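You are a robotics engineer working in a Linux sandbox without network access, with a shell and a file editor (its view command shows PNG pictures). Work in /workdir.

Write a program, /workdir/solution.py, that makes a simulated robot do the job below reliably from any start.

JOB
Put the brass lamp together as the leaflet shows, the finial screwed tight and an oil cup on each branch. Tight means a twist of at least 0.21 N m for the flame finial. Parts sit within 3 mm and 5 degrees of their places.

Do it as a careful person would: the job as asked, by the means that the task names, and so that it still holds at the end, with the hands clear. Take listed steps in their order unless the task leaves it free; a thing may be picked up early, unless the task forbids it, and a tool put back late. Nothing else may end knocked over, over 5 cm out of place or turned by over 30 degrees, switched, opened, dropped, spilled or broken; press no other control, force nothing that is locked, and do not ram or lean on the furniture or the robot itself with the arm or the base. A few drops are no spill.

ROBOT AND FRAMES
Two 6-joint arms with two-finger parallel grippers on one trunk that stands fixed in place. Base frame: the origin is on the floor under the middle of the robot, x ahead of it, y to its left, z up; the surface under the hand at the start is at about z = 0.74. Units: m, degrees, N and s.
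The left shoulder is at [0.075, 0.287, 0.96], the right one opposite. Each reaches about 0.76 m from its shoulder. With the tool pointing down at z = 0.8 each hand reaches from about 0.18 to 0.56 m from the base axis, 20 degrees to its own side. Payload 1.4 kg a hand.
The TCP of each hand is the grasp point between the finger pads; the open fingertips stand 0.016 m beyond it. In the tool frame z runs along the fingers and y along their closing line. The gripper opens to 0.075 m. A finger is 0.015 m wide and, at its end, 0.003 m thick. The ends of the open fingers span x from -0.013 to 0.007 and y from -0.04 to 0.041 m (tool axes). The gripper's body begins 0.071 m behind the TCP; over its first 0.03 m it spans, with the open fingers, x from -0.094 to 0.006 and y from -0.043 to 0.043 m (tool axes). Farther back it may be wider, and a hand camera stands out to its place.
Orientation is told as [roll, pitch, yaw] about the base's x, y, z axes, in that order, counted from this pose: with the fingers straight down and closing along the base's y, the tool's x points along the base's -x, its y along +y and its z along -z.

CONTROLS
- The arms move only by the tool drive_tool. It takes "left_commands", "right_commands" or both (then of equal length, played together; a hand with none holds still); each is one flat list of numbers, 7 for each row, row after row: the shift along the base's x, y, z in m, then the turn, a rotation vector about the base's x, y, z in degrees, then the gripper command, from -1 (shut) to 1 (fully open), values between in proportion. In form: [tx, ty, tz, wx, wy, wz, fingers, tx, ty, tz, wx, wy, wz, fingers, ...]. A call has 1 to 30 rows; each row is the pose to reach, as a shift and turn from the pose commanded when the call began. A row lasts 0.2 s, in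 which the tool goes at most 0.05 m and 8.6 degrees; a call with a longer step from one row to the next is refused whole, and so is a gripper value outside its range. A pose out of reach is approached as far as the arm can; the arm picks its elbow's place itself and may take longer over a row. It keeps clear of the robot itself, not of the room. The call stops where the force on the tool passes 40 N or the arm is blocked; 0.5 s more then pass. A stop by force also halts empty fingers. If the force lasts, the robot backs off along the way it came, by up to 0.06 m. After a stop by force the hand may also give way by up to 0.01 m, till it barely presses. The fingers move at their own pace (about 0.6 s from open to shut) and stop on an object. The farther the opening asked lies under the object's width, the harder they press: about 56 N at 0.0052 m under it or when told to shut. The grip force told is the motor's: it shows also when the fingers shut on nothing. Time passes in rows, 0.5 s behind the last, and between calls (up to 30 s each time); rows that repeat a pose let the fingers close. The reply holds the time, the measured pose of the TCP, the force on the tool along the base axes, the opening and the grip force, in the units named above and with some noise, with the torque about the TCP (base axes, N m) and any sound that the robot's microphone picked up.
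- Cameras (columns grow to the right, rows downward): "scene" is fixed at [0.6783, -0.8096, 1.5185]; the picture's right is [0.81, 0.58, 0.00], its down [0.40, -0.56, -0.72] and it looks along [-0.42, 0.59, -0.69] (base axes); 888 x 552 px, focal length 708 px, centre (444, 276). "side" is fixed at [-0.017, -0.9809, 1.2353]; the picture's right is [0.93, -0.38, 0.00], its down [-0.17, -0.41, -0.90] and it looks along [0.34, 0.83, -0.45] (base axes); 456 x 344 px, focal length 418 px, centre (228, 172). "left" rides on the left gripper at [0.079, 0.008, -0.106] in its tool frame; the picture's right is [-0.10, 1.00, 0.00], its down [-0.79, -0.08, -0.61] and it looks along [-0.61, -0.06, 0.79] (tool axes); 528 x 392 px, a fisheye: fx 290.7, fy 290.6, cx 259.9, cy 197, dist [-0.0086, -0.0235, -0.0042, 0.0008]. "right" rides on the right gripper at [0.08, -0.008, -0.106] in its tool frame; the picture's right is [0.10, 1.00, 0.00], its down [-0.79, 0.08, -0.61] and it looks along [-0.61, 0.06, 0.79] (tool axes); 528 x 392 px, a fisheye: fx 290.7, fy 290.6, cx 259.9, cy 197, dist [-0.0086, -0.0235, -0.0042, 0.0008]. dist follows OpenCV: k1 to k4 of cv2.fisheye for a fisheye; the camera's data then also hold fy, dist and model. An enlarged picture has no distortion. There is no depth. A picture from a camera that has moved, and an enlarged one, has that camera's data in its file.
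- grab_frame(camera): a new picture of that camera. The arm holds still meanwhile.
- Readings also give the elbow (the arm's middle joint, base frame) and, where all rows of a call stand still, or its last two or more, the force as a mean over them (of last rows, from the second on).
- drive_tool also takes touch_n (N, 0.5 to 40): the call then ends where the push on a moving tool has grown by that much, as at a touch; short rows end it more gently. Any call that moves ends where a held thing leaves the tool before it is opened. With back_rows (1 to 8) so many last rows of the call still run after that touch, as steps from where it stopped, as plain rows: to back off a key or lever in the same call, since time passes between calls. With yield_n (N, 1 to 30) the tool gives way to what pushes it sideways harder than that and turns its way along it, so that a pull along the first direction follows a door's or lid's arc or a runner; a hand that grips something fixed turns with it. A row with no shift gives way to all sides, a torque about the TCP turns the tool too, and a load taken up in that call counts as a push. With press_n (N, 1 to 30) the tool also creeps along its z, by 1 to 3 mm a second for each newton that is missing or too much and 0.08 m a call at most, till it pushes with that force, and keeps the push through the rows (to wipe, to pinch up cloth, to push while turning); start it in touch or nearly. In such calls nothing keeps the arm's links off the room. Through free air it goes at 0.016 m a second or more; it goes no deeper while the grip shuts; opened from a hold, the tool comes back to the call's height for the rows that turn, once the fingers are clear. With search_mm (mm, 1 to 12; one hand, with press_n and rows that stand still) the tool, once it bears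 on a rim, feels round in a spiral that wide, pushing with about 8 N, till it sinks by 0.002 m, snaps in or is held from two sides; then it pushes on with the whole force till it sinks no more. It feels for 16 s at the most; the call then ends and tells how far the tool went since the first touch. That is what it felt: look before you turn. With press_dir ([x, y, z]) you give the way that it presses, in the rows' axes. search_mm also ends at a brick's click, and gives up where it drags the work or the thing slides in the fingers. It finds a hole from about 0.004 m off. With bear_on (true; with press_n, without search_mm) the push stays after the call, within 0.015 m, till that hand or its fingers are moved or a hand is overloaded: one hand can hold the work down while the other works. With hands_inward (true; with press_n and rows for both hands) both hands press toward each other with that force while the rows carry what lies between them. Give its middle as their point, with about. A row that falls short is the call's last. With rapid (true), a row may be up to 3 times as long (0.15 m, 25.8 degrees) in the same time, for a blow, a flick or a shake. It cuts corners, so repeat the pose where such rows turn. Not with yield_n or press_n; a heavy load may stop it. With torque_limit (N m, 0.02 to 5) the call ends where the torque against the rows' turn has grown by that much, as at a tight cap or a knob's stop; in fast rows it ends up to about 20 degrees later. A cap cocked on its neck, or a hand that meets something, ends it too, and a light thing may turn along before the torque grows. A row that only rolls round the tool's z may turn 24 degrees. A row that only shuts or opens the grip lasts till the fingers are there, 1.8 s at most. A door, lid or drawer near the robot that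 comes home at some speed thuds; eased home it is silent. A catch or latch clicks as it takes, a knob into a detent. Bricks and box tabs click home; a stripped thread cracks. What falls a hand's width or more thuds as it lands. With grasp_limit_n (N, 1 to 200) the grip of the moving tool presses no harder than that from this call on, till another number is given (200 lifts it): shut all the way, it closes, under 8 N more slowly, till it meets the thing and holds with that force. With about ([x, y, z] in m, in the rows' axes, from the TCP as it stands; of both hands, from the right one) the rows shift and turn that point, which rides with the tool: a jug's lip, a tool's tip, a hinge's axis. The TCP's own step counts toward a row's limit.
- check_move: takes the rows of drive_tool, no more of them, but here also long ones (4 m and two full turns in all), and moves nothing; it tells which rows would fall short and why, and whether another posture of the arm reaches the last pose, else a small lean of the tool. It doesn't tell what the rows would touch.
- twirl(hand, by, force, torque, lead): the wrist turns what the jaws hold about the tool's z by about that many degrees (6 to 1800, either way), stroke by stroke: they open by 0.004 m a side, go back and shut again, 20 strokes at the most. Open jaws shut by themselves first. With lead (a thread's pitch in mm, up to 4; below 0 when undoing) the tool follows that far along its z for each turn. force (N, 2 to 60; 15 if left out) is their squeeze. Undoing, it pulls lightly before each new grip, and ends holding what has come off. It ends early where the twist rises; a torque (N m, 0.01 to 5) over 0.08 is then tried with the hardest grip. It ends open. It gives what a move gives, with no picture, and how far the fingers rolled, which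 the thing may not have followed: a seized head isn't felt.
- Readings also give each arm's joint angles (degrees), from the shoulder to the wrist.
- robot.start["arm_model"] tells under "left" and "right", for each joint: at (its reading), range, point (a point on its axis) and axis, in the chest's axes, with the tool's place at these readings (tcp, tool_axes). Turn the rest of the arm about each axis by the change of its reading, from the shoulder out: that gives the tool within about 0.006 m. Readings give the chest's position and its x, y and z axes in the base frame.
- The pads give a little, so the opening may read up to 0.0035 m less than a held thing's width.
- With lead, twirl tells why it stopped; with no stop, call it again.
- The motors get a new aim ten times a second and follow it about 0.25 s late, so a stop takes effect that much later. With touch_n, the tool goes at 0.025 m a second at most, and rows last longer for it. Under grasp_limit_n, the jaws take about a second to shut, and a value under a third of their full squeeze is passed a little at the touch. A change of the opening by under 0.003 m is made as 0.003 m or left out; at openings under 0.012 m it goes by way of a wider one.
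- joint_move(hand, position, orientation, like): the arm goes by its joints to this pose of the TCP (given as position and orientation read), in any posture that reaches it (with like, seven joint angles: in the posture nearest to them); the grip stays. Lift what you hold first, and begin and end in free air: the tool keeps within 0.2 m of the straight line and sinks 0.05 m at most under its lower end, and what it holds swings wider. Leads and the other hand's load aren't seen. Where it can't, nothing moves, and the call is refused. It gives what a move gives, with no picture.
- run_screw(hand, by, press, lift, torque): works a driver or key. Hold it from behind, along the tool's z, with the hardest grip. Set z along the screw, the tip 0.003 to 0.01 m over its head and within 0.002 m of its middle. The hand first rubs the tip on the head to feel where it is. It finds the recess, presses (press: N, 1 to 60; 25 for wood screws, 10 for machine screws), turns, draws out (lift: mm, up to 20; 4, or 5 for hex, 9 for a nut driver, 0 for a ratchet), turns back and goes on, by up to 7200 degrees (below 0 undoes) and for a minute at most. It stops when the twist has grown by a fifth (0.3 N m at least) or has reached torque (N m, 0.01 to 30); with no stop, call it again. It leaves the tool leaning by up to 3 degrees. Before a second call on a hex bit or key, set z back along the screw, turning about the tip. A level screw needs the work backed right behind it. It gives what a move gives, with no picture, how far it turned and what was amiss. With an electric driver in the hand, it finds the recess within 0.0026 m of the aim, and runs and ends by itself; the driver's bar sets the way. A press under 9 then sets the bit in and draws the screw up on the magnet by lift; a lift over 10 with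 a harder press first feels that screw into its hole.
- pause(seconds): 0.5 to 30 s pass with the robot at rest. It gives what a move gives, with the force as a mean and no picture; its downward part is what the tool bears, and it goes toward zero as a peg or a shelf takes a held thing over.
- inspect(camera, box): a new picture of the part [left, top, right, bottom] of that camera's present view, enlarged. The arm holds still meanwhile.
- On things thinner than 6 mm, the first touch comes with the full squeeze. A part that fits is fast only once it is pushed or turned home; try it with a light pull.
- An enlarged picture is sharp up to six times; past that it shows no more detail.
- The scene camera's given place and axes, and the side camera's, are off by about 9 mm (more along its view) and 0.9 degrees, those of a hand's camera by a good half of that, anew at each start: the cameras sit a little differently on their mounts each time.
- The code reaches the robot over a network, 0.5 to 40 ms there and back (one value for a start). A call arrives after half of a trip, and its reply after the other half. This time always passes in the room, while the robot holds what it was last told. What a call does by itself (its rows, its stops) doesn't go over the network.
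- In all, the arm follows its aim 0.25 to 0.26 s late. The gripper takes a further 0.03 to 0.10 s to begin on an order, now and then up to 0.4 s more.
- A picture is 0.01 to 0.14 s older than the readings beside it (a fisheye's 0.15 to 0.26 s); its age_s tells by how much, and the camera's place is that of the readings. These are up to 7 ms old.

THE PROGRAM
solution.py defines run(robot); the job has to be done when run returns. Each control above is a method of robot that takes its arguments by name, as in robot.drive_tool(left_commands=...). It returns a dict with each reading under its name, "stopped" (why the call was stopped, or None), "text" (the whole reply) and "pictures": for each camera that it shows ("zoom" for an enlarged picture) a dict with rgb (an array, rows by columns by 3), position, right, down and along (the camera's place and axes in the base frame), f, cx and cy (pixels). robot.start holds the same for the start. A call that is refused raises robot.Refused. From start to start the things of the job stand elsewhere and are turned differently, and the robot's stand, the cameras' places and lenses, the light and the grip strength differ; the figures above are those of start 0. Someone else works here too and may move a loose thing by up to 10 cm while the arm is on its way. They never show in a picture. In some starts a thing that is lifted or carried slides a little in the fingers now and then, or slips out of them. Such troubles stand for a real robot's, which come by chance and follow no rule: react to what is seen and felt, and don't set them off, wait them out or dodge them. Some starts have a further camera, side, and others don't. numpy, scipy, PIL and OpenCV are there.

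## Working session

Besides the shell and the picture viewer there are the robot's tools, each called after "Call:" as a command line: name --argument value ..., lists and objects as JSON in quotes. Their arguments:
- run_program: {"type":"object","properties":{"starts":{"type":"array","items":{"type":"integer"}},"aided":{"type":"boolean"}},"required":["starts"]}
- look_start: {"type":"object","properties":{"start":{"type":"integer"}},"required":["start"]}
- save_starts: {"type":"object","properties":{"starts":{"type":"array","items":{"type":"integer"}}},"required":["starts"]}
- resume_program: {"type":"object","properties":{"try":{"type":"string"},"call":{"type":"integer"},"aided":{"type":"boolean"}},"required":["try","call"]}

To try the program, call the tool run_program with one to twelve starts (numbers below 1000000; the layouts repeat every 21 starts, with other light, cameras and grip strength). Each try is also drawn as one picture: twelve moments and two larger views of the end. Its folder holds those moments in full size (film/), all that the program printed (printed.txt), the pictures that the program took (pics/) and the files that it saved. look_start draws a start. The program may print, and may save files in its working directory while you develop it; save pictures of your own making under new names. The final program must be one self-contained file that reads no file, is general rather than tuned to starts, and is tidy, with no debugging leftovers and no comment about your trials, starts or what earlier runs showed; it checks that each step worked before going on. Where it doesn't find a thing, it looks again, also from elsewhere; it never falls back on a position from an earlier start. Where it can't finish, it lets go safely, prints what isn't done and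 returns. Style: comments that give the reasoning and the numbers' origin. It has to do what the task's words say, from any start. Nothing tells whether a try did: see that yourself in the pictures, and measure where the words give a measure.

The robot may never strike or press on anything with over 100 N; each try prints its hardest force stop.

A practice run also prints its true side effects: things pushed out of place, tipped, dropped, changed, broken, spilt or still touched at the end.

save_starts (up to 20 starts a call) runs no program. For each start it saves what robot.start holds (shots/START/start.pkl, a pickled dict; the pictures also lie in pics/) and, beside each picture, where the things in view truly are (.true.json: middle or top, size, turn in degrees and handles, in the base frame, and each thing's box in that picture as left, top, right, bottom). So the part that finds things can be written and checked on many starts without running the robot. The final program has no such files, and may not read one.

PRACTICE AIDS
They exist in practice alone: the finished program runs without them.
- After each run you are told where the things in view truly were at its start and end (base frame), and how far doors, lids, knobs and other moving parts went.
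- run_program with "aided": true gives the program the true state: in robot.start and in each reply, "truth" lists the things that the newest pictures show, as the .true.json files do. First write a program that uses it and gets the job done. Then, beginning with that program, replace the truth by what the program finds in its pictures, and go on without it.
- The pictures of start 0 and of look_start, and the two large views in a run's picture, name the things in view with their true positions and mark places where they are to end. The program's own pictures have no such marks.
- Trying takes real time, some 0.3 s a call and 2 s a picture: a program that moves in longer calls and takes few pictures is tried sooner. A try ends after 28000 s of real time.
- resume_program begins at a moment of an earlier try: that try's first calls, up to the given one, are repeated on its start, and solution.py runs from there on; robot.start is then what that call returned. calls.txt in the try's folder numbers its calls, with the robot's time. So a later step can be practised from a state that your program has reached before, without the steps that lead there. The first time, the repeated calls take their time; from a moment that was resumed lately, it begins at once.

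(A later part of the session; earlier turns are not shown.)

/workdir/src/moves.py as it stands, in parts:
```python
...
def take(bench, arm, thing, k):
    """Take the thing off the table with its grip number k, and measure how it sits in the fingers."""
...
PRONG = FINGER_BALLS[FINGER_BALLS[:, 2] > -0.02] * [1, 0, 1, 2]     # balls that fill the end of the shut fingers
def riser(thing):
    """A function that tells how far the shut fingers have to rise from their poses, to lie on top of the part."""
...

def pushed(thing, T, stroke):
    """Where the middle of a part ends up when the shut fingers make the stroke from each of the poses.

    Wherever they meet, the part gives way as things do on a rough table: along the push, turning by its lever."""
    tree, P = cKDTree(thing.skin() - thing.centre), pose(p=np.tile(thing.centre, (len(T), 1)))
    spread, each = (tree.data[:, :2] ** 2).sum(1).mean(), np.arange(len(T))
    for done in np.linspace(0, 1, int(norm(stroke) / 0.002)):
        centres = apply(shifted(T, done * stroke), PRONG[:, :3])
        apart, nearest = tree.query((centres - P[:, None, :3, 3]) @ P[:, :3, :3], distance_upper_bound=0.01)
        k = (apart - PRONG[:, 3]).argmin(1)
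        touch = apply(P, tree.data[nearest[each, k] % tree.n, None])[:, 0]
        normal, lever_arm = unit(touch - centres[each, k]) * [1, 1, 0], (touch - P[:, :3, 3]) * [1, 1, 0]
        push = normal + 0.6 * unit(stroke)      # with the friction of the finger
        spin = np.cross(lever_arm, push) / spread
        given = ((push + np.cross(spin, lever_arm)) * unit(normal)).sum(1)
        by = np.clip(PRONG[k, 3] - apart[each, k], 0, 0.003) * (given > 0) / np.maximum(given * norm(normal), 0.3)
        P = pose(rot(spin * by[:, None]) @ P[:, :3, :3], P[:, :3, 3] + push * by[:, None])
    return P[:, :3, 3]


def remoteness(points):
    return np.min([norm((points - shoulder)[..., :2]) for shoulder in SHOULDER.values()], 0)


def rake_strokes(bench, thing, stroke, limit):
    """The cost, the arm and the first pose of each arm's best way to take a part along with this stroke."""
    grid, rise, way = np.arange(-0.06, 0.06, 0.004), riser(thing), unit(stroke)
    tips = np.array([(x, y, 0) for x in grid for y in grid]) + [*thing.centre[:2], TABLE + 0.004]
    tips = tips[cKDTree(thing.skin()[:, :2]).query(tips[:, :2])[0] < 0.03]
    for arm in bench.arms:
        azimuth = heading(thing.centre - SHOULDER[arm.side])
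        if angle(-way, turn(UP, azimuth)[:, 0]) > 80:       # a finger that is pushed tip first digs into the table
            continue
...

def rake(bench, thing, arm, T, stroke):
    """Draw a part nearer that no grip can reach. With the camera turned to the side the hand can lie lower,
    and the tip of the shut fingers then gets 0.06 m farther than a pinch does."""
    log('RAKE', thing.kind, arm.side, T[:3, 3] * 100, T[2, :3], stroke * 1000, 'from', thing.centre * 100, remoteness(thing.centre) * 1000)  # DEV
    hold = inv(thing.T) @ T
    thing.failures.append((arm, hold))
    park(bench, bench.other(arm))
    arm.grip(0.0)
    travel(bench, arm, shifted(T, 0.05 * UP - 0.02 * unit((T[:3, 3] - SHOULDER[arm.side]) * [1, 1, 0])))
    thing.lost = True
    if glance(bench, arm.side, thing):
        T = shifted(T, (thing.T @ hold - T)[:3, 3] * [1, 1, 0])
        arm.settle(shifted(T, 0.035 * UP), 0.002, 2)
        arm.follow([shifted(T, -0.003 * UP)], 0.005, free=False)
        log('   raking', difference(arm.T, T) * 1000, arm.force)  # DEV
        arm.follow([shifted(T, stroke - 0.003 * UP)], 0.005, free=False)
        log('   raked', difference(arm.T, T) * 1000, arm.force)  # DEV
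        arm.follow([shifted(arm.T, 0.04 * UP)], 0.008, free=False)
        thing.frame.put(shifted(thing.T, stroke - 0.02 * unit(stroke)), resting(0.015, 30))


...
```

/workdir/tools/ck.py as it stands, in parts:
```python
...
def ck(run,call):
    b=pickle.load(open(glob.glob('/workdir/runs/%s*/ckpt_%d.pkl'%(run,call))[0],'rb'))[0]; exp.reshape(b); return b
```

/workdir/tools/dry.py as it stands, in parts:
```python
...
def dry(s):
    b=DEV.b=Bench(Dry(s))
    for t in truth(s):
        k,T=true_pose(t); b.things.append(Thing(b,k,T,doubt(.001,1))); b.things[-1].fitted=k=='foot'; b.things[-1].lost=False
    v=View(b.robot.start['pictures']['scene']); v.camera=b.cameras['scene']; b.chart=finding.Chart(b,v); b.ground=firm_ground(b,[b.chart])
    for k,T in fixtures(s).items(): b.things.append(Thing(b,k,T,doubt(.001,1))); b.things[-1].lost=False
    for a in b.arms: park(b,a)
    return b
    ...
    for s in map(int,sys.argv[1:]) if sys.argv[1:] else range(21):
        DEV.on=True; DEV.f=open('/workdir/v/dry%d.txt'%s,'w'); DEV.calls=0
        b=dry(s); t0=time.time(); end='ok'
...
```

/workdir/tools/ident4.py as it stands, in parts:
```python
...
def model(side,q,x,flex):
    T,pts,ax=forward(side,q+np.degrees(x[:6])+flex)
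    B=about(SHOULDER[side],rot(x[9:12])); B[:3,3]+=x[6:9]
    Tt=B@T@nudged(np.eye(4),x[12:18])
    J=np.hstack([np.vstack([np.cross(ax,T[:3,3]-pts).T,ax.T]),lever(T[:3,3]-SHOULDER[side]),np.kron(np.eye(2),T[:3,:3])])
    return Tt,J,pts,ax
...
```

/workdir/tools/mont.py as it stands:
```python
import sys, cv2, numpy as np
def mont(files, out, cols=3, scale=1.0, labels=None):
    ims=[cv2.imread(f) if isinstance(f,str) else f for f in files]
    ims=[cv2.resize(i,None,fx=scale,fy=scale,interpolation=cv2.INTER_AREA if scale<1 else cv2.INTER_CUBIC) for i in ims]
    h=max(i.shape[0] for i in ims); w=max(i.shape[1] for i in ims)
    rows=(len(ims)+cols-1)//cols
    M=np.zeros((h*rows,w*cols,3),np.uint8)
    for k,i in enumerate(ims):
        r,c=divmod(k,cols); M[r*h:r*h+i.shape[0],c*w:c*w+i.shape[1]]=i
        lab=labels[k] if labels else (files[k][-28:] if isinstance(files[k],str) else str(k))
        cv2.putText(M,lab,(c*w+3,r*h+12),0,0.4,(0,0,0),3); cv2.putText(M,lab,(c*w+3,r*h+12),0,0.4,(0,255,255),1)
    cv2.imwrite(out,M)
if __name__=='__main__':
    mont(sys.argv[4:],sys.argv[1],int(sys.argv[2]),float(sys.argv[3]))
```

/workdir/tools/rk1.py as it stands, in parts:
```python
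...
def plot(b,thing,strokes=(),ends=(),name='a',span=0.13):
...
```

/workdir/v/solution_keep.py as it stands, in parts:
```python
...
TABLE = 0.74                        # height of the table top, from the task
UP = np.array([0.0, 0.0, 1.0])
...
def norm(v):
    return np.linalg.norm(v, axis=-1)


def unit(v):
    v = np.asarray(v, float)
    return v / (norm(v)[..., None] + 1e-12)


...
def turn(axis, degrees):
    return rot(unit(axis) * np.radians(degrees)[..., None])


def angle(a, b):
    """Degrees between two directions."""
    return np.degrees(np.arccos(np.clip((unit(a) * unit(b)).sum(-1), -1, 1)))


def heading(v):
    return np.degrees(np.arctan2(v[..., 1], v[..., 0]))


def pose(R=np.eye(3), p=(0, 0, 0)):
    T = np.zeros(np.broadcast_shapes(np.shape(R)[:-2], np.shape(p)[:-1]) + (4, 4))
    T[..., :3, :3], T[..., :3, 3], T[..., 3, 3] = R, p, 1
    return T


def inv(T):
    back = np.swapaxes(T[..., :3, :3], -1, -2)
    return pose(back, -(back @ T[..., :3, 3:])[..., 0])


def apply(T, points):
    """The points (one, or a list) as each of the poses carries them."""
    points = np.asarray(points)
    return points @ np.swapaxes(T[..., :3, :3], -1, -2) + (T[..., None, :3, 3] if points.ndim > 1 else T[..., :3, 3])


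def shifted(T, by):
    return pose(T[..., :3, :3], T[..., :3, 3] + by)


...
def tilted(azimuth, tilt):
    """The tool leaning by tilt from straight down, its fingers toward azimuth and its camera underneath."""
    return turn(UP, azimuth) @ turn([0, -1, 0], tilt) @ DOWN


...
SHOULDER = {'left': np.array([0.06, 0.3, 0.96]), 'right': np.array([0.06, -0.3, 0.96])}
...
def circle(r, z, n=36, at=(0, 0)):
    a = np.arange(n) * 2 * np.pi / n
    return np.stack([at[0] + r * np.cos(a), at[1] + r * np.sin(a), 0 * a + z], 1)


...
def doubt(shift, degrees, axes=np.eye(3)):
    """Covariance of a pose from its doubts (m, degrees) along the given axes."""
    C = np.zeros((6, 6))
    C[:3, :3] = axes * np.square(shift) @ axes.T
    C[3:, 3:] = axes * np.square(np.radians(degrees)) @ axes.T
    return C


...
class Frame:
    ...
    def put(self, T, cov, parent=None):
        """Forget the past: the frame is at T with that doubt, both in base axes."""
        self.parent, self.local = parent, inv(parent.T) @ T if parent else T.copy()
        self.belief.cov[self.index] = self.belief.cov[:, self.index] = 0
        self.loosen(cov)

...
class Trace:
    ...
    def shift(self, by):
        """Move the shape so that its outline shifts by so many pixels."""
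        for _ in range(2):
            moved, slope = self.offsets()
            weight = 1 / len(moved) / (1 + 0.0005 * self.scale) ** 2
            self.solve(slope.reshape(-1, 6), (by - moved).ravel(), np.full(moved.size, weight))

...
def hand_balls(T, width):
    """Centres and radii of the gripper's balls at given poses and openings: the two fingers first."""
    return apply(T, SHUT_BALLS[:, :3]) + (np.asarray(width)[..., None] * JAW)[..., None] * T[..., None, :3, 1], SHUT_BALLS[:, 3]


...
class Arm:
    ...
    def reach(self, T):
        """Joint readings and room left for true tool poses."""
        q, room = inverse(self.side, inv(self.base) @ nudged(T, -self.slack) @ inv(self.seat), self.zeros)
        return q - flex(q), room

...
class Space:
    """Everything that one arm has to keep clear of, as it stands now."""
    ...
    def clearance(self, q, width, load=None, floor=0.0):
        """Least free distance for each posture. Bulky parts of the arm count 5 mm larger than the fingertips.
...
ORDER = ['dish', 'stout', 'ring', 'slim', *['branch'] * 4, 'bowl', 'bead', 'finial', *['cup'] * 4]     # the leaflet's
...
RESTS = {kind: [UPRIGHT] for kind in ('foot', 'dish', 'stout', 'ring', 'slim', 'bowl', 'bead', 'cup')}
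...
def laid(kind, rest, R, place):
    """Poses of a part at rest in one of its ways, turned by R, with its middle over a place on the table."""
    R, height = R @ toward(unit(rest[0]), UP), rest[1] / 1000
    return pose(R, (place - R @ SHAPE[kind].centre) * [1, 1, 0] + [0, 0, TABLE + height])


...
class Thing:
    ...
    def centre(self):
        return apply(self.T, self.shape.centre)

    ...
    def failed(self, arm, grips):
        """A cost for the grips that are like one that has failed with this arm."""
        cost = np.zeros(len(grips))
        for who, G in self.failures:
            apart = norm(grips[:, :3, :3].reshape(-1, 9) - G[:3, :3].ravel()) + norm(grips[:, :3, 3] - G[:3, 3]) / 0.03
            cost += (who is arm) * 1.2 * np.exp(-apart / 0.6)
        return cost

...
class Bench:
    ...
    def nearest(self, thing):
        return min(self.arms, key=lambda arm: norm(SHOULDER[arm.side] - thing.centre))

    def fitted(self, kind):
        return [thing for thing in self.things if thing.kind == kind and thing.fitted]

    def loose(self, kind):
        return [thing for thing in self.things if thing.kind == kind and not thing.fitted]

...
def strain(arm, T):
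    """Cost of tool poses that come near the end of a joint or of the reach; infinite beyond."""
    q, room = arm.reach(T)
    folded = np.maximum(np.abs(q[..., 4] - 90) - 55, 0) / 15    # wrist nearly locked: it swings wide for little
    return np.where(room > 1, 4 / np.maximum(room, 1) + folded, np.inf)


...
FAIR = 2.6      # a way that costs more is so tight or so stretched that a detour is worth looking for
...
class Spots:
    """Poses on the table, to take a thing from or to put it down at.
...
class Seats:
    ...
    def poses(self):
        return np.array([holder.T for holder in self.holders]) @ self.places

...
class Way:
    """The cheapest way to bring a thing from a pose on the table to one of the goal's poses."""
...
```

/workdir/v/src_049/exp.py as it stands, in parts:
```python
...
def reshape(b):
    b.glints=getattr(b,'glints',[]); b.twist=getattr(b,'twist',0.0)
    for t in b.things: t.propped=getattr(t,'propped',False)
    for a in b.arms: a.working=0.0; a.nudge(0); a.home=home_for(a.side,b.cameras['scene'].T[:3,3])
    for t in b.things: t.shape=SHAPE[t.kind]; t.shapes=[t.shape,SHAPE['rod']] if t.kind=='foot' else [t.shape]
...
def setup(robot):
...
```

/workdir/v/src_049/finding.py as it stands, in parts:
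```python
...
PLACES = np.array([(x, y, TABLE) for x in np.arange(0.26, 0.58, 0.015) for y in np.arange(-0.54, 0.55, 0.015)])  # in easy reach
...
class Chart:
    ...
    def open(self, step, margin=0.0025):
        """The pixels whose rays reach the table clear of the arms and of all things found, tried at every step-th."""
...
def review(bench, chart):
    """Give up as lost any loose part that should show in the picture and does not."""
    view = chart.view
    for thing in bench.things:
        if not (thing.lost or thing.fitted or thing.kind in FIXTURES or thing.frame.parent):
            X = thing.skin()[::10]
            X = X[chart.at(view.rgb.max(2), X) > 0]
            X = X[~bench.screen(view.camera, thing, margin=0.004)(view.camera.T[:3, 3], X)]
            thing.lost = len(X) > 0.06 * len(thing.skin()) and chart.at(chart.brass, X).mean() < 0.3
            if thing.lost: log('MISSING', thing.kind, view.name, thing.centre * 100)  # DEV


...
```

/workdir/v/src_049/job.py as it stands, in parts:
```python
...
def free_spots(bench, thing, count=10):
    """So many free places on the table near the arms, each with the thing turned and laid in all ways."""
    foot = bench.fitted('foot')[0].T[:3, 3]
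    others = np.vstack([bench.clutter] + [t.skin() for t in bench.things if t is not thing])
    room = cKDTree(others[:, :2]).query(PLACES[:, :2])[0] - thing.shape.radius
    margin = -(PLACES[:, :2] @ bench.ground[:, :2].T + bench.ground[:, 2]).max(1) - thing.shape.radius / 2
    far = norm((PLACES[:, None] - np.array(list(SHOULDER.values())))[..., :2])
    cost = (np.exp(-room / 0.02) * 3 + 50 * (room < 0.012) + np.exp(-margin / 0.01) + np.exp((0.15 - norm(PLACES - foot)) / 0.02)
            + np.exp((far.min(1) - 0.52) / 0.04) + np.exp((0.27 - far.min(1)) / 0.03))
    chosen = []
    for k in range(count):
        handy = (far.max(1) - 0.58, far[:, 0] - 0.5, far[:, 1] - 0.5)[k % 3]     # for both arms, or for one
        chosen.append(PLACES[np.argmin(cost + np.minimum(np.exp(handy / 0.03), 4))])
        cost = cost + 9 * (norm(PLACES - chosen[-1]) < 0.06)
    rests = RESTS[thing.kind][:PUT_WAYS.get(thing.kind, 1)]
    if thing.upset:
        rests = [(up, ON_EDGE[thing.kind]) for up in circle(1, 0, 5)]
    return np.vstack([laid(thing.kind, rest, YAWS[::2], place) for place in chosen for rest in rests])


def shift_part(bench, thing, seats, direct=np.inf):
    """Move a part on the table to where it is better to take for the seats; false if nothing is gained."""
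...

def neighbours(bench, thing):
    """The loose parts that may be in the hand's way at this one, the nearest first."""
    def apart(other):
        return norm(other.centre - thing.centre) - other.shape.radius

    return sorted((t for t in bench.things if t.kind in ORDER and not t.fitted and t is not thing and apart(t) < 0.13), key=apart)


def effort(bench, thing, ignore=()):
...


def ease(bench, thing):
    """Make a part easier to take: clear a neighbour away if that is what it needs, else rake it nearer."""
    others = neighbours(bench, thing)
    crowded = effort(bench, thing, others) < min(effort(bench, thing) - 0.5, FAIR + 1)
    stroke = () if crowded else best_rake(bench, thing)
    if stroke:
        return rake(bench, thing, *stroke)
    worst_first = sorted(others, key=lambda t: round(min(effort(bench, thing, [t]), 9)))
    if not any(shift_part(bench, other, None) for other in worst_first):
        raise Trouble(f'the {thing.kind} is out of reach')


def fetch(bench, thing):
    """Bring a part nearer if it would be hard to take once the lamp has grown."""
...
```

View /workdir/v/a.png

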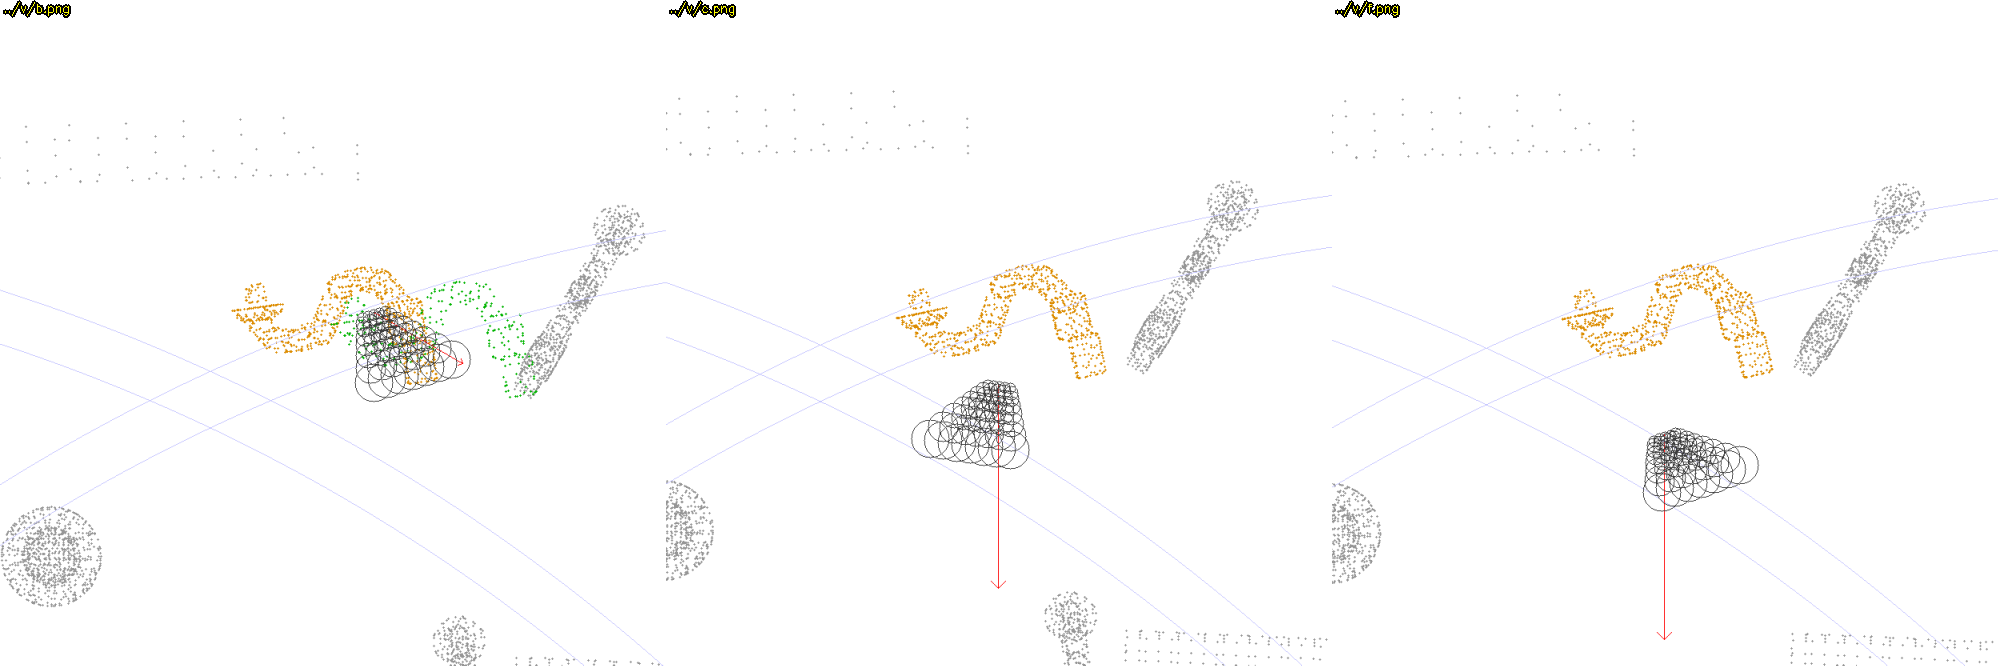

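```bash
cd /workdir; cat > tools/rk3.py <<'E'
from rk1 import *
import moves
DEV.on=True; DEV.f=sys.stdout
for call in (61,90):
    b=ck('043_start165',call)
    thing=min(b.loose('branch'),key=lambda t:norm(t.centre[:2]-[.72,-.05]))
    out=unit((thing.centre-SHOULDER['right'])*[1,1,0]); allthings=b.things
    print([(t.kind,np.round(t.centre[:2]*100)) for t in b.things if norm(t.centre-thing.centre)<.3])
    for name,keep in (('all',lambda t:True),('no loose',lambda t:t is thing or t.kind not in ORDER),('none',lambda t:t is thing or t.kind=='foot')):
        b.things=[t for t in allthings if keep(t)]
        for L in (.03,.08):
            for a in (-20,0,20):
                print(call,name,L,a,end=': '); 
                if not list(rake_strokes(b,thing,-L*turn(UP,a)@out,9)): print()
    b.things=allthings
plot(b,thing,span=.25)
E
cd tools; python3 rk3.py
```

```text
[('foot', array([50.,  4.])), ('dish', array([65., 23.])), ('stout', array([64.,  6.])), ('branch', array([ 60., -32.])), ('branch', array([73., -5.])), ('branch', array([ 58., -10.])), ('branch', array([ 74., -14.])), ('leaflet', array([86., 15.])), ('block', array([ 55., -21.]))]
61 all 0.03 -20: 
61 all 0.03 0: 
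61 all 0.03 20:    0       stroke right 5.66 0.0 4.06 [-0.8 -0.7  0. ]
61 all 0.08 -20: 
61 all 0.08 0: 
61 all 0.08 20: 
61 no loose 0.03 -20:    0       stroke right 4.48 5.34 6.96 [-1. -0.  0.]
61 no loose 0.03 0:    0       stroke right 4.56 9.85 4.3 [-0.9 -0.4  0. ]
61 no loose 0.03 20:    0       stroke right 4.05 0.0 13.06 [-0.8 -0.7  0. ]
61 no loose 0.08 -20:    0       stroke right 6.92 11.4 2.03 [-1. -0.  0.]
61 no loose 0.08 0: 
61 no loose 0.08 20: 
61 none 0.03 -20:    0       stroke right 4.48 5.34 6.96 [-1. -0.  0.]
61 none 0.03 0:    0       stroke right 4.56 9.85 4.3 [-0.9 -0.4  0. ]
61 none 0.03 20:    0       stroke right 3.93 0.0 13.06 [-0.8 -0.7  0. ]
61 none 0.08 -20:    0       stroke right 3.34 4.59 7.13 [-1. -0.  0.]
61 none 0.08 0:    0       stroke right 3.68 8.08 4.28 [-0.9 -0.4  0. ]
61 none 0.08 20:    0       stroke right 3.19 8.58 4.87 [-0.8 -0.7  0. ]
[('foot', array([50.,  4.])), ('stout', array([64.,  6.])), ('branch', array([ 59., -32.])), ('branch', array([72., -7.])), ('branch', array([ 58., -10.])), ('branch', array([ 74., -15.])), ('leaflet', array([86., 15.])), ('block', array([ 55., -21.]))]
90 all 0.03 -20: 
90 all 0.03 0: 
90 all 0.03 20: 
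90 all 0.08 -20: 
90 all 0.08 0: 
90 all 0.08 20: 
90 no loose 0.03 -20:    0       stroke right 2.4 1.93 8.53 [-1.  0.  0.]
90 no loose 0.03 0:    0       stroke right 2.17 1.29 9.75 [-0.9 -0.3  0. ]
90 no loose 0.03 20:    0       stroke right 2.32 1.29 11.07 [-0.8 -0.6  0. ]
90 no loose 0.08 -20: 
90 no loose 0.08 0: 
90 no loose 0.08 20: 
90 none 0.03 -20:    0       stroke right 2.4 3.69 7.39 [-1.  0.  0.]
90 none 0.03 0:    0       stroke right 2.17 1.29 9.75 [-0.9 -0.3  0. ]
90 none 0.03 20:    0       stroke right 2.32 2.69 8.57 [-0.8 -0.6  0. ]
90 none 0.08 -20:    0       stroke right 1.16 0.8 9.39 [-1.  0.  0.]
90 none 0.08 0:    0       stroke right 1.07 2.4 8.57 [-0.9 -0.3  0. ]
90 none 0.08 20:    0       stroke right 0.91 1.29 10.45 [-0.8 -0.6  0. ]
```

```bash
cd /workdir; cat > /tmp/mid.py <<'E'
def rake_stroke(bench, arm, thing, stroke, ignore):
    """The arm's best way to take a part along with this stroke, or some of it: its cost, first pose and stroke."""
    grid, rise, way = np.arange(-0.06, 0.06, 0.004), riser(thing), unit(stroke)
    azimuth = heading(thing.centre - SHOULDER[arm.side])
    if angle(-way, turn(UP, azimuth)[:, 0]) > 80:       # a finger that is pushed tip first digs into the table
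        return np.inf, None, None
    tips = np.array([(x, y, 0) for x in grid for y in grid]) + [*thing.centre[:2], TABLE + 0.004]
    tips = tips[cKDTree(thing.skin()[:, :2]).query(tips[:, :2])[0] < 0.03]
    R = np.array([tilted(azimuth + aside, tilt) @ turn(UP, roll)
                  for aside in (-15, 0, 15) for tilt in (35, 44, 51, 57, 61) for roll in (-90, -70, 70, 90)])
    T = pose(R, tips[:, None] - R @ [0, 0, 0.016]).reshape(-1, 4, 4)
    T = T[np.isfinite(strain(arm, T))]
    # Most promising is a finger that comes down beside the part, has much of it to climb, and draws through its middle.
    start = rise(T)
    hook = np.max([rise(shifted(T, s * way)) for s in (0.006, 0.012, 0.018, 0.024)], 0) - start
    askew = np.abs((apply(T, [0, 0, 0.016]) - thing.centre) @ np.cross(UP, way))
    cost = (start / 0.01 + np.where(hook > 0.002, np.exp(-hook / 0.004), np.inf) + askew / 0.06
            + thing.failed(arm, inv(thing.T) @ T) + sum(strain(arm, shifted(T, by)) for by in (0, 0.035 * UP, stroke)) / 4)
    best = np.argsort(cost)[:min(np.isfinite(cost).sum(), 1500)]
    if not len(best):
        return np.inf, None, None
    best = best[::len(best) // 400 + 1]
    # The hand lies low, so things far behind its fingers can cut the stroke short.
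    T, cost, shares = T[best], cost[best], np.array([0, 0.35, 0.55, 0.75, 1])
    q = arm.reach(np.array([shifted(T[:, None], np.outer(shares, stroke) + height * UP) for height in (0, 0.04)]))[0]
    gap = Space(bench, arm, [thing, *ignore], other=False).clearance(q, 0.0, floor=0.008).min(0)
    strokes = np.outer((shares * (np.minimum.accumulate(gap, 1) > 0.003)).max(1), stroke)
    best = np.argsort(cost + 5 * np.exp(-norm(strokes) / 0.02))[:60]
    # The finger may come down 2.5 mm off to any side, and the soft arm lets it climb as much.
    tries = shifted(T[best, None], circle(0.0025, 0, 4)).reshape(-1, 4, 4)
    ends = pushed(thing, shifted(tries, np.outer(rise(tries) + 0.0025, UP)), np.repeat(strokes[best], 4, 0))
    # Near the end of the reach, whatever is not drawn nearer may be lost for good.
    gain = np.minimum((ends - thing.centre) @ way, max(remoteness(thing.centre), 0.68) - remoteness(ends))
    missed = np.exp(-gain / 0.015).reshape(-1, 4).mean(1)
    cost = cost[best] + np.where((missed < 0.9) & strokes[best].any(1), 5 * missed, np.inf)
    k = best[cost.argmin()]
    log('      stroke', arm.side, cost.min(), missed[cost.argmin()], strokes[k] * 1000, len(ignore))  # DEV
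    return cost.min(), T[k], strokes[k]


def best_rake(bench, thing, ignore=()):
    """The cost, arm, first pose and stroke to draw a part down a free lane, to where it is better to take."""
    others = np.vstack([other.skin() for other in bench.things if other not in (thing, *ignore)])
    skin, others = thing.skin()[::10, :2], cKDTree(others[others[:, 2] < TABLE + 0.03, :2])
    lengths, lanes, best = np.arange(0, 0.165, 0.01), [], (np.inf, None, None, None)
    for way in circle(1, 0, 24):
        shifts = np.outer(lengths, way)
        room, far = others.query(skin + shifts[:, None, :2])[0].min(1), remoteness(thing.centre + shifts)
        free = np.flatnonzero((np.minimum.accumulate(room) > min(0.012, room[0] - 0.002)) & (far < far[0] - 0.015))
        toll = 8 * lengths + 10 * np.maximum(far - 0.6, 0)
        ends = [(Way(bench, thing, Spots(there[None], ignore=ignore), there, 6, 200).cost / 3 + toll[k], lengths[k])
                for k in free[::-5] for there in [shifted(thing.T, shifts[k])]]
        lanes += [(min(ends)[0], way * (min(min(ends)[1], 0.06) + 0.02))] if ends else []
    for worth, stroke in sorted(lanes, key=lambda lane: lane[0]):
        for arm in bench.arms * bool(worth + 0.8 < best[0]):
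            cost, *plan = rake_stroke(bench, arm, thing, stroke, ignore)
            best = min(best, (worth + cost, arm, *plan), key=lambda option: option[0])
    return best


E
python3 - <<'E'
s=open('/workdir/src/moves.py').read()
a=s.index('def rake_strokes('); b=s.index('def rake(bench')
open('/workdir/src/moves.py','w').write(s[:a]+open('/tmp/mid.py').read()+s[b:])
E
tools/ed <<'E'
sub('moves.py',
('''def pushed(thing, T, stroke):
    """Where the middle of a part ends up when the shut fingers make the stroke from each of the poses.''',
'''def pushed(thing, T, strokes):
    """Where the middle of a part ends up when the shut fingers make a stroke, from each of the poses.'''),
('''np.linspace(0, 1, int(norm(stroke) / 0.002)):
        centres = apply(shifted(T, done * stroke), PRONG[:, :3])''','''np.linspace(0, 1, int(norm(strokes).max() / 0.002)):
        centres = apply(shifted(T, done * strokes), PRONG[:, :3])'''),
('normal + 0.6 * unit(stroke)','normal + 0.6 * unit(strokes)'))
sub('job.py',
('''def neighbours(bench, thing):''','''def neighbours(bench, thing, within=0.13):'''),
('''    return sorted((t for t in bench.things if t.kind in ORDER and not t.fitted and t is not thing and apart(t) < 0.13), key=apart)''',
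'''    loose = (t for t in bench.things if t.kind in ORDER and not t.fitted and t is not thing)
    return sorted((t for t in loose if apart(t) < within), key=apart)'''),
('''    crowded = effort(bench, thing, others) < min(effort(bench, thing) - 0.5, FAIR + 1)
    stroke = () if crowded else best_rake(bench, thing)
    if stroke:
        return rake(bench, thing, *stroke)
''','''    if effort(bench, thing, others) >= min(effort(bench, thing) - 0.5, FAIR + 1):
        cost, *plan = best_rake(bench, thing)
        movable = [t for t in neighbours(bench, thing, 0.25) if cost > 2 * FAIR and effort(bench, t) < np.inf]
        freer, _, T, stroke = best_rake(bench, thing, movable) if movable else (cost, *plan)
        log('EASE', cost, freer, len(movable))  # DEV
        if freer < cost - 1:
            swept = cKDTree(hand_balls(shifted(T, np.outer([0, 0.5, 1], stroke)), 0.0)[0].reshape(-1, 3))
            if shift_part(bench, min(movable, key=lambda t: swept.query(t.skin())[0].min()), None):
                return
        if cost < np.inf:
            return rake(bench, thing, *plan)
'''),
('''    for thing in bench.things:
        if bench.fitted('dish'): break  # DEV''','''    for thing in sorted(bench.things, key=lambda thing: remoteness(thing.centre)):
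        if bench.fitted('dish'): break  # DEV'''),
('''    margin = -(PLACES[:, :2] @ bench.ground[:, :2].T + bench.ground[:, 2]).max(1) - thing.shape.radius / 2
    far = norm((PLACES[:, None] - np.array(list(SHOULDER.values())))[..., :2])
    cost = (np.exp(-room / 0.02) * 3 + 50 * (room < 0.012) + np.exp(-margin / 0.01) + np.exp((0.15 - norm(PLACES - foot)) / 0.02)
            + np.exp((far.min(1) - 0.52) / 0.04) + np.exp((0.27 - far.min(1)) / 0.03))
''','''    margin = -(PLACES[:, :2] @ bench.ground[:, :2].T + bench.ground[:, 2]).max(1) - thing.shape.radius / 2
    far = norm((PLACES[:, None] - np.array(list(SHOULDER.values())))[..., :2])
    cost = (np.exp(-room / 0.02) * 3 + 50 * (room < 0.012) + np.exp((0.15 - norm(PLACES - foot)) / 0.02)
            + np.exp((far.min(1) - 0.52) / 0.04) + np.exp((0.27 - far.min(1)) / 0.03))
    cost += np.exp(-margin / 0.01) + 2 * np.exp(-margin / 0.04)     # a part that slips can fly some centimetres
    for other in neighbours(bench, thing, np.inf):
        if remoteness(other.centre) > 0.66:     # it has to be raked, and the hand needs the table before it
            lane = other.centre + 0.16 * unit((SHOULDER[bench.nearest(other).side] - other.centre) * [1, 1, 0])
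            cost += 3 * (norm(PLACES - lane) < 0.13)
'''))
E
grep -n "def firm_ground" -A6 src/finding.py; cat > tools/rk4.py <<'E'
"""Closed-loop fetch with the push model as the world (other friction, noise)."""
from dry import *
import moves
rng=np.random.default_rng(1)
def fake_rake(bench,thing,arm,T,stroke):
    thing.failures.append((arm,inv(thing.T)@T))
    T=shifted(T,rng.normal(0,.002,3)*[1,1,0])[None]; T=shifted(T,np.outer(riser(thing)(T)+.002,UP))
    box={}
    real=moves.pose
    def spy(*a,**k): box['P']=real(*a,**k); return box['P']
    moves.pose=spy; pushed(thing,T,stroke[None]); moves.pose=real
    P=box['P'][0]; r0=remoteness(thing.centre)
    thing.frame.put(P@pose(p=-thing.centre)@thing.T,doubt(.001,1))
    log('RAKE',thing.kind,'%.0f>%.0f'%(r0*1000,remoteness(thing.centre)*1000),arm.side,stroke*1000)
job.rake=fake_rake
for s in map(int,sys.argv[1:]):
    DEV.on=True; DEV.f=open('/workdir/v/dry%d.txt'%s,'w'); DEV.calls=0
    b=dry(s); t0=time.time()
    for thing in sorted(b.things,key=lambda t:remoteness(t.centre)):
        if thing.kind in ORDER: fetch(b,thing)
    out=[]
    for l in open('/workdir/v/dry%d.txt'%s):
        w=l.split()[1:]
        if w[0]=='put': out.append('put(%s %s)'%(w[2][:2],' '.join(l.split('[')[1].split()[:2])))
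        elif w[0]=='RAKE': out.append('rake(%s %s)'%(w[1][:2],w[2]))
        elif w[0]=='EASE': out.append('e%s/%s'%(w[1],w[2]))
        elif w[0]=='fetch' and float(w[2])>3.6: out.append('!')
        elif w[0]=='TROUBLE': out.append('['+' '.join(w[1:9])+']')
    print(s,'%ds'%(time.time()-t0),' '.join(out)[:600],flush=True)
E
cd tools; export OMP_NUM_THREADS=1 OPENBLAS_NUM_THREADS=1; (timeout 550 python3 rk4.py 18 1 15 > ../v/d1.txt 2>&1 &  timeout 550 python3 rk4.py 20 4 7 17 > ../v/d2.txt 2>&1; wait); cat ../v/d1.txt ../v/d2.txt
```

```text
389:def firm_ground(bench, charts):
390-    """The edges of a stretch that is surely table: between the parts and the patches that show its bare colour."""
391-    bare = np.any([chart.at(chart.bare, PLACES[:, None] + circle(0.025, 0, 12)).all(1) for chart in charts], 0)
392-    parts = [thing.centre for thing in bench.things if thing.kind not in FIXTURES]
393-    return ConvexHull(np.vstack([*parts, PLACES[bare]])[:, :2]).equations
394-
395-
18 29s ! e1.5/1.5 rake(br 700>655) ! e0.95/0.95 rake(br 655>576) ! e3.73/3.73 rake(br 715>673) ! e2.56/2.56 rake(br 673>644) ! e2.41/2.41 rake(br 644>615)
1 6s ! e1.24/1.24 rake(fi 650>582) ! einf/inf put(br 46.7 -37.5) ! einf/inf put(cu 51.5 -46.3) ! einf/inf [the finial is out of reach] ! einf/inf [the finial is out of reach] ! einf/inf [the finial is out of reach] ! einf/inf [the finial is out of reach] ! einf/inf [the finial is out of reach] ! put(cu 51.7 37.6)
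15 28s ! e1.93/1.93 rake(br 432>423) ! e2.71/2.71 rake(br 688>657) ! put(br 35.9 -21.8)
20 8s ! put(cu 50. 7.7) put(br 57.7 -51.8)
4 7s ! e2.6/2.6 rake(br 726>661) ! e1.89/1.89 rake(br 661>622) ! put(br 34.3 -17.1)
7 5s ! e2.2/2.2 rake(br 703>654)
17 12s ! e2.57/2.57 rake(br 694>657) ! e2.12/2.12 rake(br 657>618) ! put(br 50.6 -51.7)
```

```bash
cd /workdir; grep -v "settle\|face" v/dry1.txt | cut -c1-160 | sed -n 10,50p; cat > tools/rk5.py <<'E'
import sys; s=int(sys.argv[1]); kind=sys.argv[2]; sys.argv=sys.argv[:1]
from rk4 import *
from rk1 import plot
DEV.on=True; DEV.f=sys.stdout
b=dry(s); thing=max(b.loose(kind),key=lambda t:remoteness(t.centre))
plot(b,thing,name='b',span=.16)
c,*plan=best_rake(b,thing); plot(b,thing,[plan[1:]],name='b',span=.16); fake_rake(b,thing,*plan); plot(b,thing,name='c',span=.16)
print(effort(b,thing),effort(b,thing,neighbours(b,thing)),thing.T)
E
cd tools; python3 rk5.py 1 finial; python3 mont.py ../v/a.png 2 0.7 ../v/b.png ../v/c.png
```

```text
   2 fetch dish 0.49
   2 fetch branch 0.25
   2 fetch bowl 0.31
   2 fetch cup 0.23
   2 fetch finial inf
   2 RELAY finial inf 0.0 inf None
   2       stroke right 0.23 0.01 [-77.3  20.7   0. ] 0
   2 EASE 1.24 1.24 0
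   2 RAKE finial 650>582 right [-77.3  20.7   0. ]
   2 fetch finial inf
   2 RELAY finial inf 0.0 inf None
   2 EASE inf inf 6
   2 RELAY branch inf 0.0 0.32 ('right', np.float64(0.0))
   6 before close [-0.  -0.  -0.  -0.   0.1 -0. ]
   7 closed 11.6 11.6
   8 in hand 11.6 [-0.  0.  0. -0. -0.  0.]
   8 put down branch [ 46.7 -37.5  75.7] 0.0 [-0.4  0.   0.9]
  11    down 4.0 [-0.   0.   4.   0.   0.1 -0. ] [0 0 0]
  12    down -1.0 [-0.   0.  -1.   0.   0.1 -0. ] [0 0 0]
  13    down -6.0 [-0.   0.  -6.   0.   0.1 -0. ] [0 0 0]
  14    down -10.0 [ -0.    0.  -10.    0.    0.2  -0. ] [0 0 0]
  17 fetch finial inf
  17 RELAY finial inf 0.0 inf None
  17 EASE inf inf 6
  17 RELAY cup inf 0.0 0.22 ('right', np.float64(0.0))
  21 before close [-0.  -0.  -0.  -0.   0.2 -0. ]
  22 closed 46.6 46.6
  23 in hand 46.6 [-0.  0.  0. -0. -0.  0.]
  23 put down cup [ 51.5 -46.3  74. ] -90.0 [0. 0. 1.]
  26    down 4.0 [-0.   0.   4.   0.1  0.1  0. ] [0 0 0]
  27    down -1.0 [-0.   0.  -1.   0.1  0.1  0. ] [0 0 0]
  28    down -6.0 [-0.   0.  -6.   0.1  0.1  0. ] [0 0 0]
  29    down -10.0 [ -0.    0.  -10.    0.1   0.1   0. ] [0 0 0]
  32 fetch finial inf
  32 RELAY finial inf 0.0 inf None
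  32 EASE inf inf 5
  32 TROUBLE the finial is out of reach 
  35 fetch finial inf
  35 RELAY finial inf 0.0 inf None
  35 EASE inf inf 5
  35 TROUBLE the finial is out of reach 
   2       stroke right 0.23 0.01 [-77.3  20.7   0. ] 0
   2 RAKE finial 650>582 right [-77.3  20.7   0. ]
inf inf [[ 1.  -0.  -0.1  0.6]
 [-0.1 -0.2 -1.  -0.1]
 [ 0.   1.  -0.2  0.8]
 [ 0.   0.   0.   1. ]]
```

View /workdir/v/a.png

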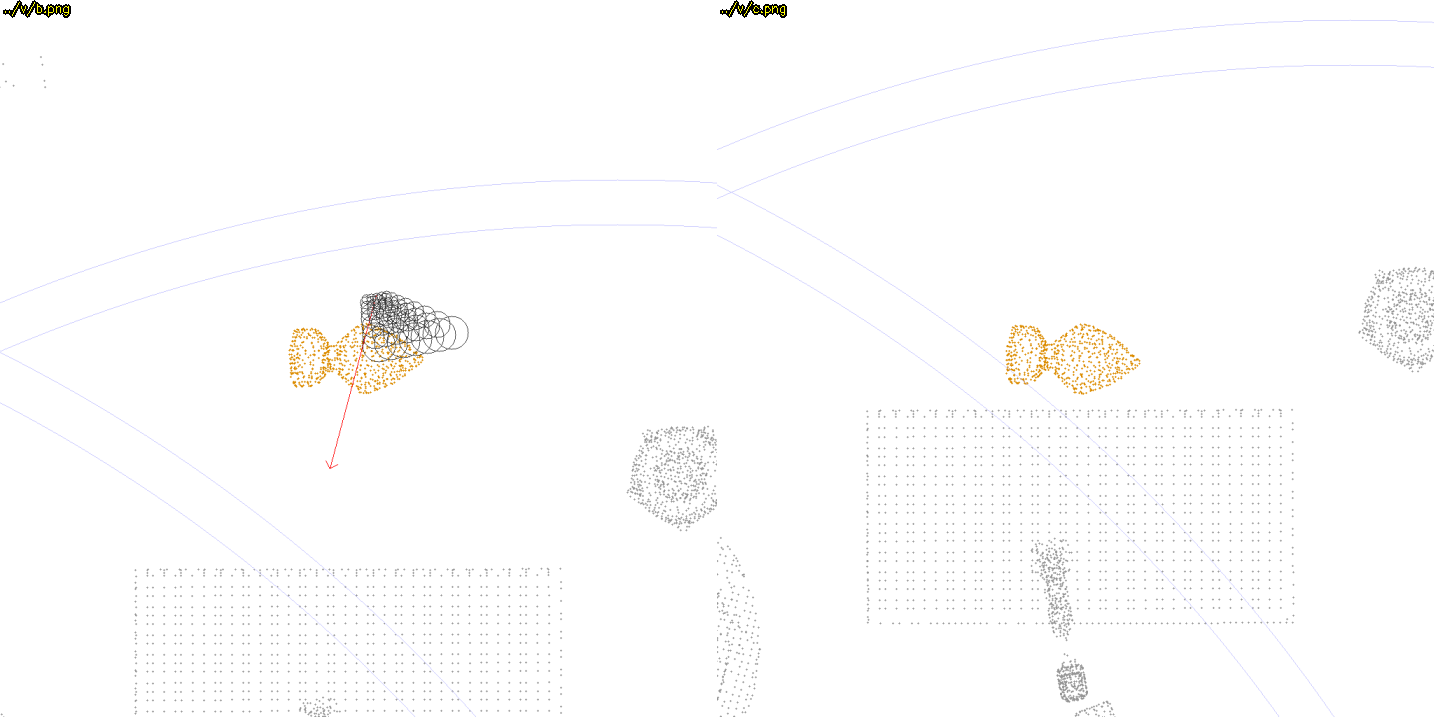

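```bash
cd /workdir; tools/ed <<'E'
sub('moves.py',
('''def rake_stroke(bench, arm, thing, stroke, ignore):
    """The arm's best way to take a part along with this stroke, or some of it: its cost, first pose and stroke."""
    grid, rise, way = np.arange(-0.06, 0.06, 0.004), riser(thing), unit(stroke)
    azimuth = heading(thing.centre - SHOULDER[arm.side])
    if angle(-way, turn(UP, azimuth)[:, 0]) > 80: ''','''def rake_stroke(bench, arm, thing, way, length, ignore):
    """The arm's best stroke to take a part so far that way, or some of it: its cost, first pose and shift."""
    grid, rise, stroke = np.arange(-0.06, 0.06, 0.004), riser(thing), (length + 0.02) * way
    azimuth = heading(thing.centre - SHOULDER[arm.side])
    if angle(-way, turn(UP, azimuth)[:, 0]) > 105:'''),
('''    gain = np.minimum((ends - thing.centre) @ way, max(remoteness(thing.centre), 0.68) - remoteness(ends))
    missed = np.exp(-gain / 0.015).reshape(-1, 4).mean(1)
    cost = cost[best] + np.where((missed < 0.9) & strokes[best].any(1), 5 * missed, np.inf)
    k = best[cost.argmin()]
    log('      stroke', arm.side, cost.min(), missed[cost.argmin()], strokes[k] * 1000, len(ignore))  # DEV
    return cost.min(), T[k], strokes[k]
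''','''    along, nearer = (ends - thing.centre) @ way, max(remoteness(thing.centre), 0.68) - remoteness(ends)
    missed = np.exp(-np.minimum(along, nearer) / 0.015).mean(1)
    cost = cost[best] + np.where((missed < 0.9) & strokes[best].any(1), 5 * missed, np.inf)
    k = cost.argmin()
    log('      stroke', arm.side, cost[k], missed[k], strokes[best[k]] * 1000, len(ignore))  # DEV
    return cost[k], T[best[k]], strokes[best[k]] - max(along[k].max() - length, 0) * way
'''),
('''np.repeat(strokes[best], 4, 0))
''','''np.repeat(strokes[best], 4, 0)).reshape(-1, 4, 3)
'''),
('''(far < far[0] - 0.015))''','''(far < max(far[0] - 0.015, 0.62)))'''),
('''                for k in free[::-5] for there in [shifted(thing.T, shifts[k])]]
        lanes += [(min(ends)[0], way * (min(min(ends)[1], 0.06) + 0.02))] if ends else []
    for worth, stroke in sorted(lanes, key=lambda lane: lane[0]):''','''                for k in free[free > 1][::-4] for there in [shifted(thing.T, shifts[k])]]
        lanes += [(*min(ends), way)] if ends else []
    for worth, length, way in sorted(lanes, key=lambda lane: lane[0]):'''),
('rake_stroke(bench, arm, thing, stroke, ignore)\n            best','rake_stroke(bench, arm, thing, way, min(length, 0.06), ignore)\n            best'),
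('shifted(thing.T, stroke - 0.02 * unit(stroke))','shifted(thing.T, 0.7 * stroke)'))
E
cat > tools/rk6.py <<'E'
"""Random hard places (far out, or against the block): closed loop in the push model."""
import sys; seed=int(sys.argv[1]); n=int(sys.argv[2]); sys.argv=sys.argv[:1]
from rk4 import *
from rk1 import plot
r=np.random.default_rng(seed)
for trial in range(n):
    s=int(r.integers(21)); DEV.on=True; DEV.f=open('/workdir/v/dryx%d.txt'%seed,'w'); b=dry(s); t0=time.time()
    kind=r.choice(['branch','branch','branch','cup','finial','bead','slim']); thing=b.loose(kind)[0]
    others=cKDTree(np.vstack([b.clutter]+[t.skin() for t in b.things if t is not thing])); block=next(t for t in b.things if t.kind=='block'); bt=cKDTree(block.skin())
    mode=r.choice(['far','block'])
    while True:
        rest=RESTS[kind][r.integers(2 if kind in('branch','finial') else 1)]
        T=laid(kind,rest,turn(UP,np.array([r.uniform(0,360)])),np.array([r.uniform(.36,.78),r.uniform(-.45,.3),TABLE]))[0]
        thing.frame.put(T,doubt(.001,1))
        if others.query(thing.skin())[0].min()<.003 or bt.query(thing.centre)[0]>.0 and np.all(np.abs(apply(inv(block.T),thing.centre)[:2])<np.abs(block.shape.skin()[:,:2]).max(0)): continue
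        if mode=='far' and .67<remoteness(thing.centre)<.725 or mode=='block' and bt.query(thing.skin())[0].min()<.012 and effort(b,thing)>FAIR+1: break
    r0=remoteness(thing.centre); DEV.f=open('/workdir/v/dryx%d.txt'%seed,'w')
    fetch(b,thing); e=effort(b,thing,neighbours(b,thing)); out=[]
    for l in open('/workdir/v/dryx%d.txt'%seed):
        w=l.split()[1:]
        if w[0]=='put': out.append('put-'+w[2][:2])
        elif w[0]=='RAKE': out.append(w[2])
        elif w[0]=='TROUBLE': out.append('T' if 'out of reach' in l else l[12:60])
    print('ok  ' if e<np.inf else 'FAIL',trial,s,mode,kind,'%.0f'%(r0*1000),'%.1f %ds'%(e,time.time()-t0),' '.join(out),flush=True)
    if e==np.inf: plot(b,thing,name='fail_%d_%d'%(seed,trial),span=.16)
E
cd tools; export OMP_NUM_THREADS=1 OPENBLAS_NUM_THREADS=1; (timeout 560 python3 rk4.py 18 1 15 20 4 7 17 > ../v/d1.txt 2>&1 &  timeout 560 python3 rk6.py 1 30 > ../v/d2.txt 2>&1; wait); cat ../v/d1.txt ../v/d2.txt
```

```text
18 43s ! e1.5/1.5 rake(br 700>655) ! e0.95/0.95 rake(br 655>598) ! e4.46/4.46 rake(br 715>698) ! e3.57/3.57 rake(br 698>675) ! e2.8/2.8 rake(br 675>640) ! e1.66/1.66 rake(br 640>588) ! put(br 40.2 11.8)
1 3s ! e1.24/1.24 rake(fi 650>592) ! put(cu 45.7 -10.4)
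15 29s ! e1.64/1.64 rake(br 432>434) ! e2.28/2.28 rake(br 688>650) ! put(br 36.6 -25.)
20 1s ! put(cu 50. 7.7) put(br 57.7 -51.8)
4 8s ! e2.6/2.6 rake(br 726>675) ! e2.09/2.09 rake(br 675>625) ! put(br 37.5 -16.4)
7 5s ! e2.2/2.2 rake(br 703>647)
17 8s ! e2.47/2.47 rake(br 694>653) ! e2.53/2.53 rake(br 653>632) ! put(br 53.6 26.3)
```

```bash
cd /workdir; ls -la v/dryx1.txt; tail -3 v/dryx1.txt; cat v/d2.txt; grep -n "def laid" -A8 src/*.py; grep -n "^RESTS" -A8 src/*.py
```

```text
-rw-r--r-- 1 agent agent 0 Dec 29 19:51 v/dryx1.txt
src/bench.py:32:def laid(kind, rest, R, place):
src/bench.py-33-    """Poses of a part at rest in one of its ways, turned by R, with its middle over a place on the table."""
src/bench.py-34-    R, height = R @ toward(unit(rest[0]), UP), rest[1] / 1000
src/bench.py-35-    return pose(R, (place - R @ SHAPE[kind].centre) * [1, 1, 0] + [0, 0, TABLE + height])
src/bench.py-36-
src/bench.py-37-
src/bench.py-38-def resting(shift, degrees):
src/bench.py-39-    """Doubt of a thing that lies on a level face: free to slide and to turn, but not to rise or lean."""
src/bench.py-40-    return doubt([shift, shift, 0.0002], [0.15, 0.15, degrees])
src/bench.py:15:RESTS = {kind: [UPRIGHT] for kind in ('foot', 'dish', 'stout', 'ring', 'slim', 'bowl', 'bead', 'cup')}
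src/bench.py:16:RESTS['branch'] = [((0.06, 1, 0), 6.6), ((0.06, -1, 0), 6.6), ((-0.36, 0, 0.93), 17), ((0.06, 0, 1), 17)]
src/bench.py:17:RESTS['finial'] = [((0.22, 0.954, -0.2), 14.8), ((-0.22, 0.954, -0.2), 14.8)]
src/bench.py-18-PUT_WAYS = {'branch': 3, 'finial': 1}    # how many of these are steady enough to put a part down in
src/bench.py-19-LYING, TEETER = ('branch', 'finial'), doubt(0.0007, 2)      # these rest less surely than on a flat foot
src/bench.py-20-ROUND = ('foot', 'dish', 'stout', 'slim', 'bead')     # these look alike however they are turned
src/bench.py-21-SYMMETRY = {'ring': 90, 'bowl': 72, 'cup': 72}        # and these after so many degrees
src/bench.py-22-# How a part may come to lie after a fall, worked out from its shape.
src/bench.py-23-FALLEN = {'dish': [((0, 0, -1), 20)], 'bowl': [((0, 0, -1), 26)], 'ring': [((0, 0, -1), 18), ((1, 0, 0), 29)],
src/bench.py-24-          'stout': [((1, 0, 0), 19.4), ((0.9, 0, 0.45), 9.5), ((0.9, 0, -0.45), 27.4)], 'slim': [((1, 0, 0), 13.2)],
src/bench.py-25-          'bead': [((1, 0, 0), 14.9)], 'finial': [UPRIGHT, ((0, 0.98, -0.2), 13)],
```

```bash
cd /workdir; python3 - <<'E'
s=open('tools/rk6.py').read()
s=s.replace("    while True:\n","    for draw in range(3000):\n        if draw==600: mode='far'\n")
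open('tools/rk6.py','w').write(s)
E
cat > tools/sol_fetch.py <<'E'
import os; os.environ['OMP_NUM_THREADS']=os.environ['OPENBLAS_NUM_THREADS']='1'
import sys; sys.path.insert(0,'/workdir/src')
from exp import *
cv2.setNumThreads(1)
@guarded
def run(robot):
    DEV.cap=700; DEV.pics=False
    b=setup(robot)
    for thing in sorted(b.things,key=lambda t:remoteness(t.centre)):
        if thing.kind in ORDER: fetch(b,thing)
E
cp tools/sol_fetch.py solution.py
cd tools; export OMP_NUM_THREADS=1 OPENBLAS_NUM_THREADS=1; nohup python3 rk6.py 1 36 > ../v/d2.txt 2>&1 &
```

```text
(no output)
```

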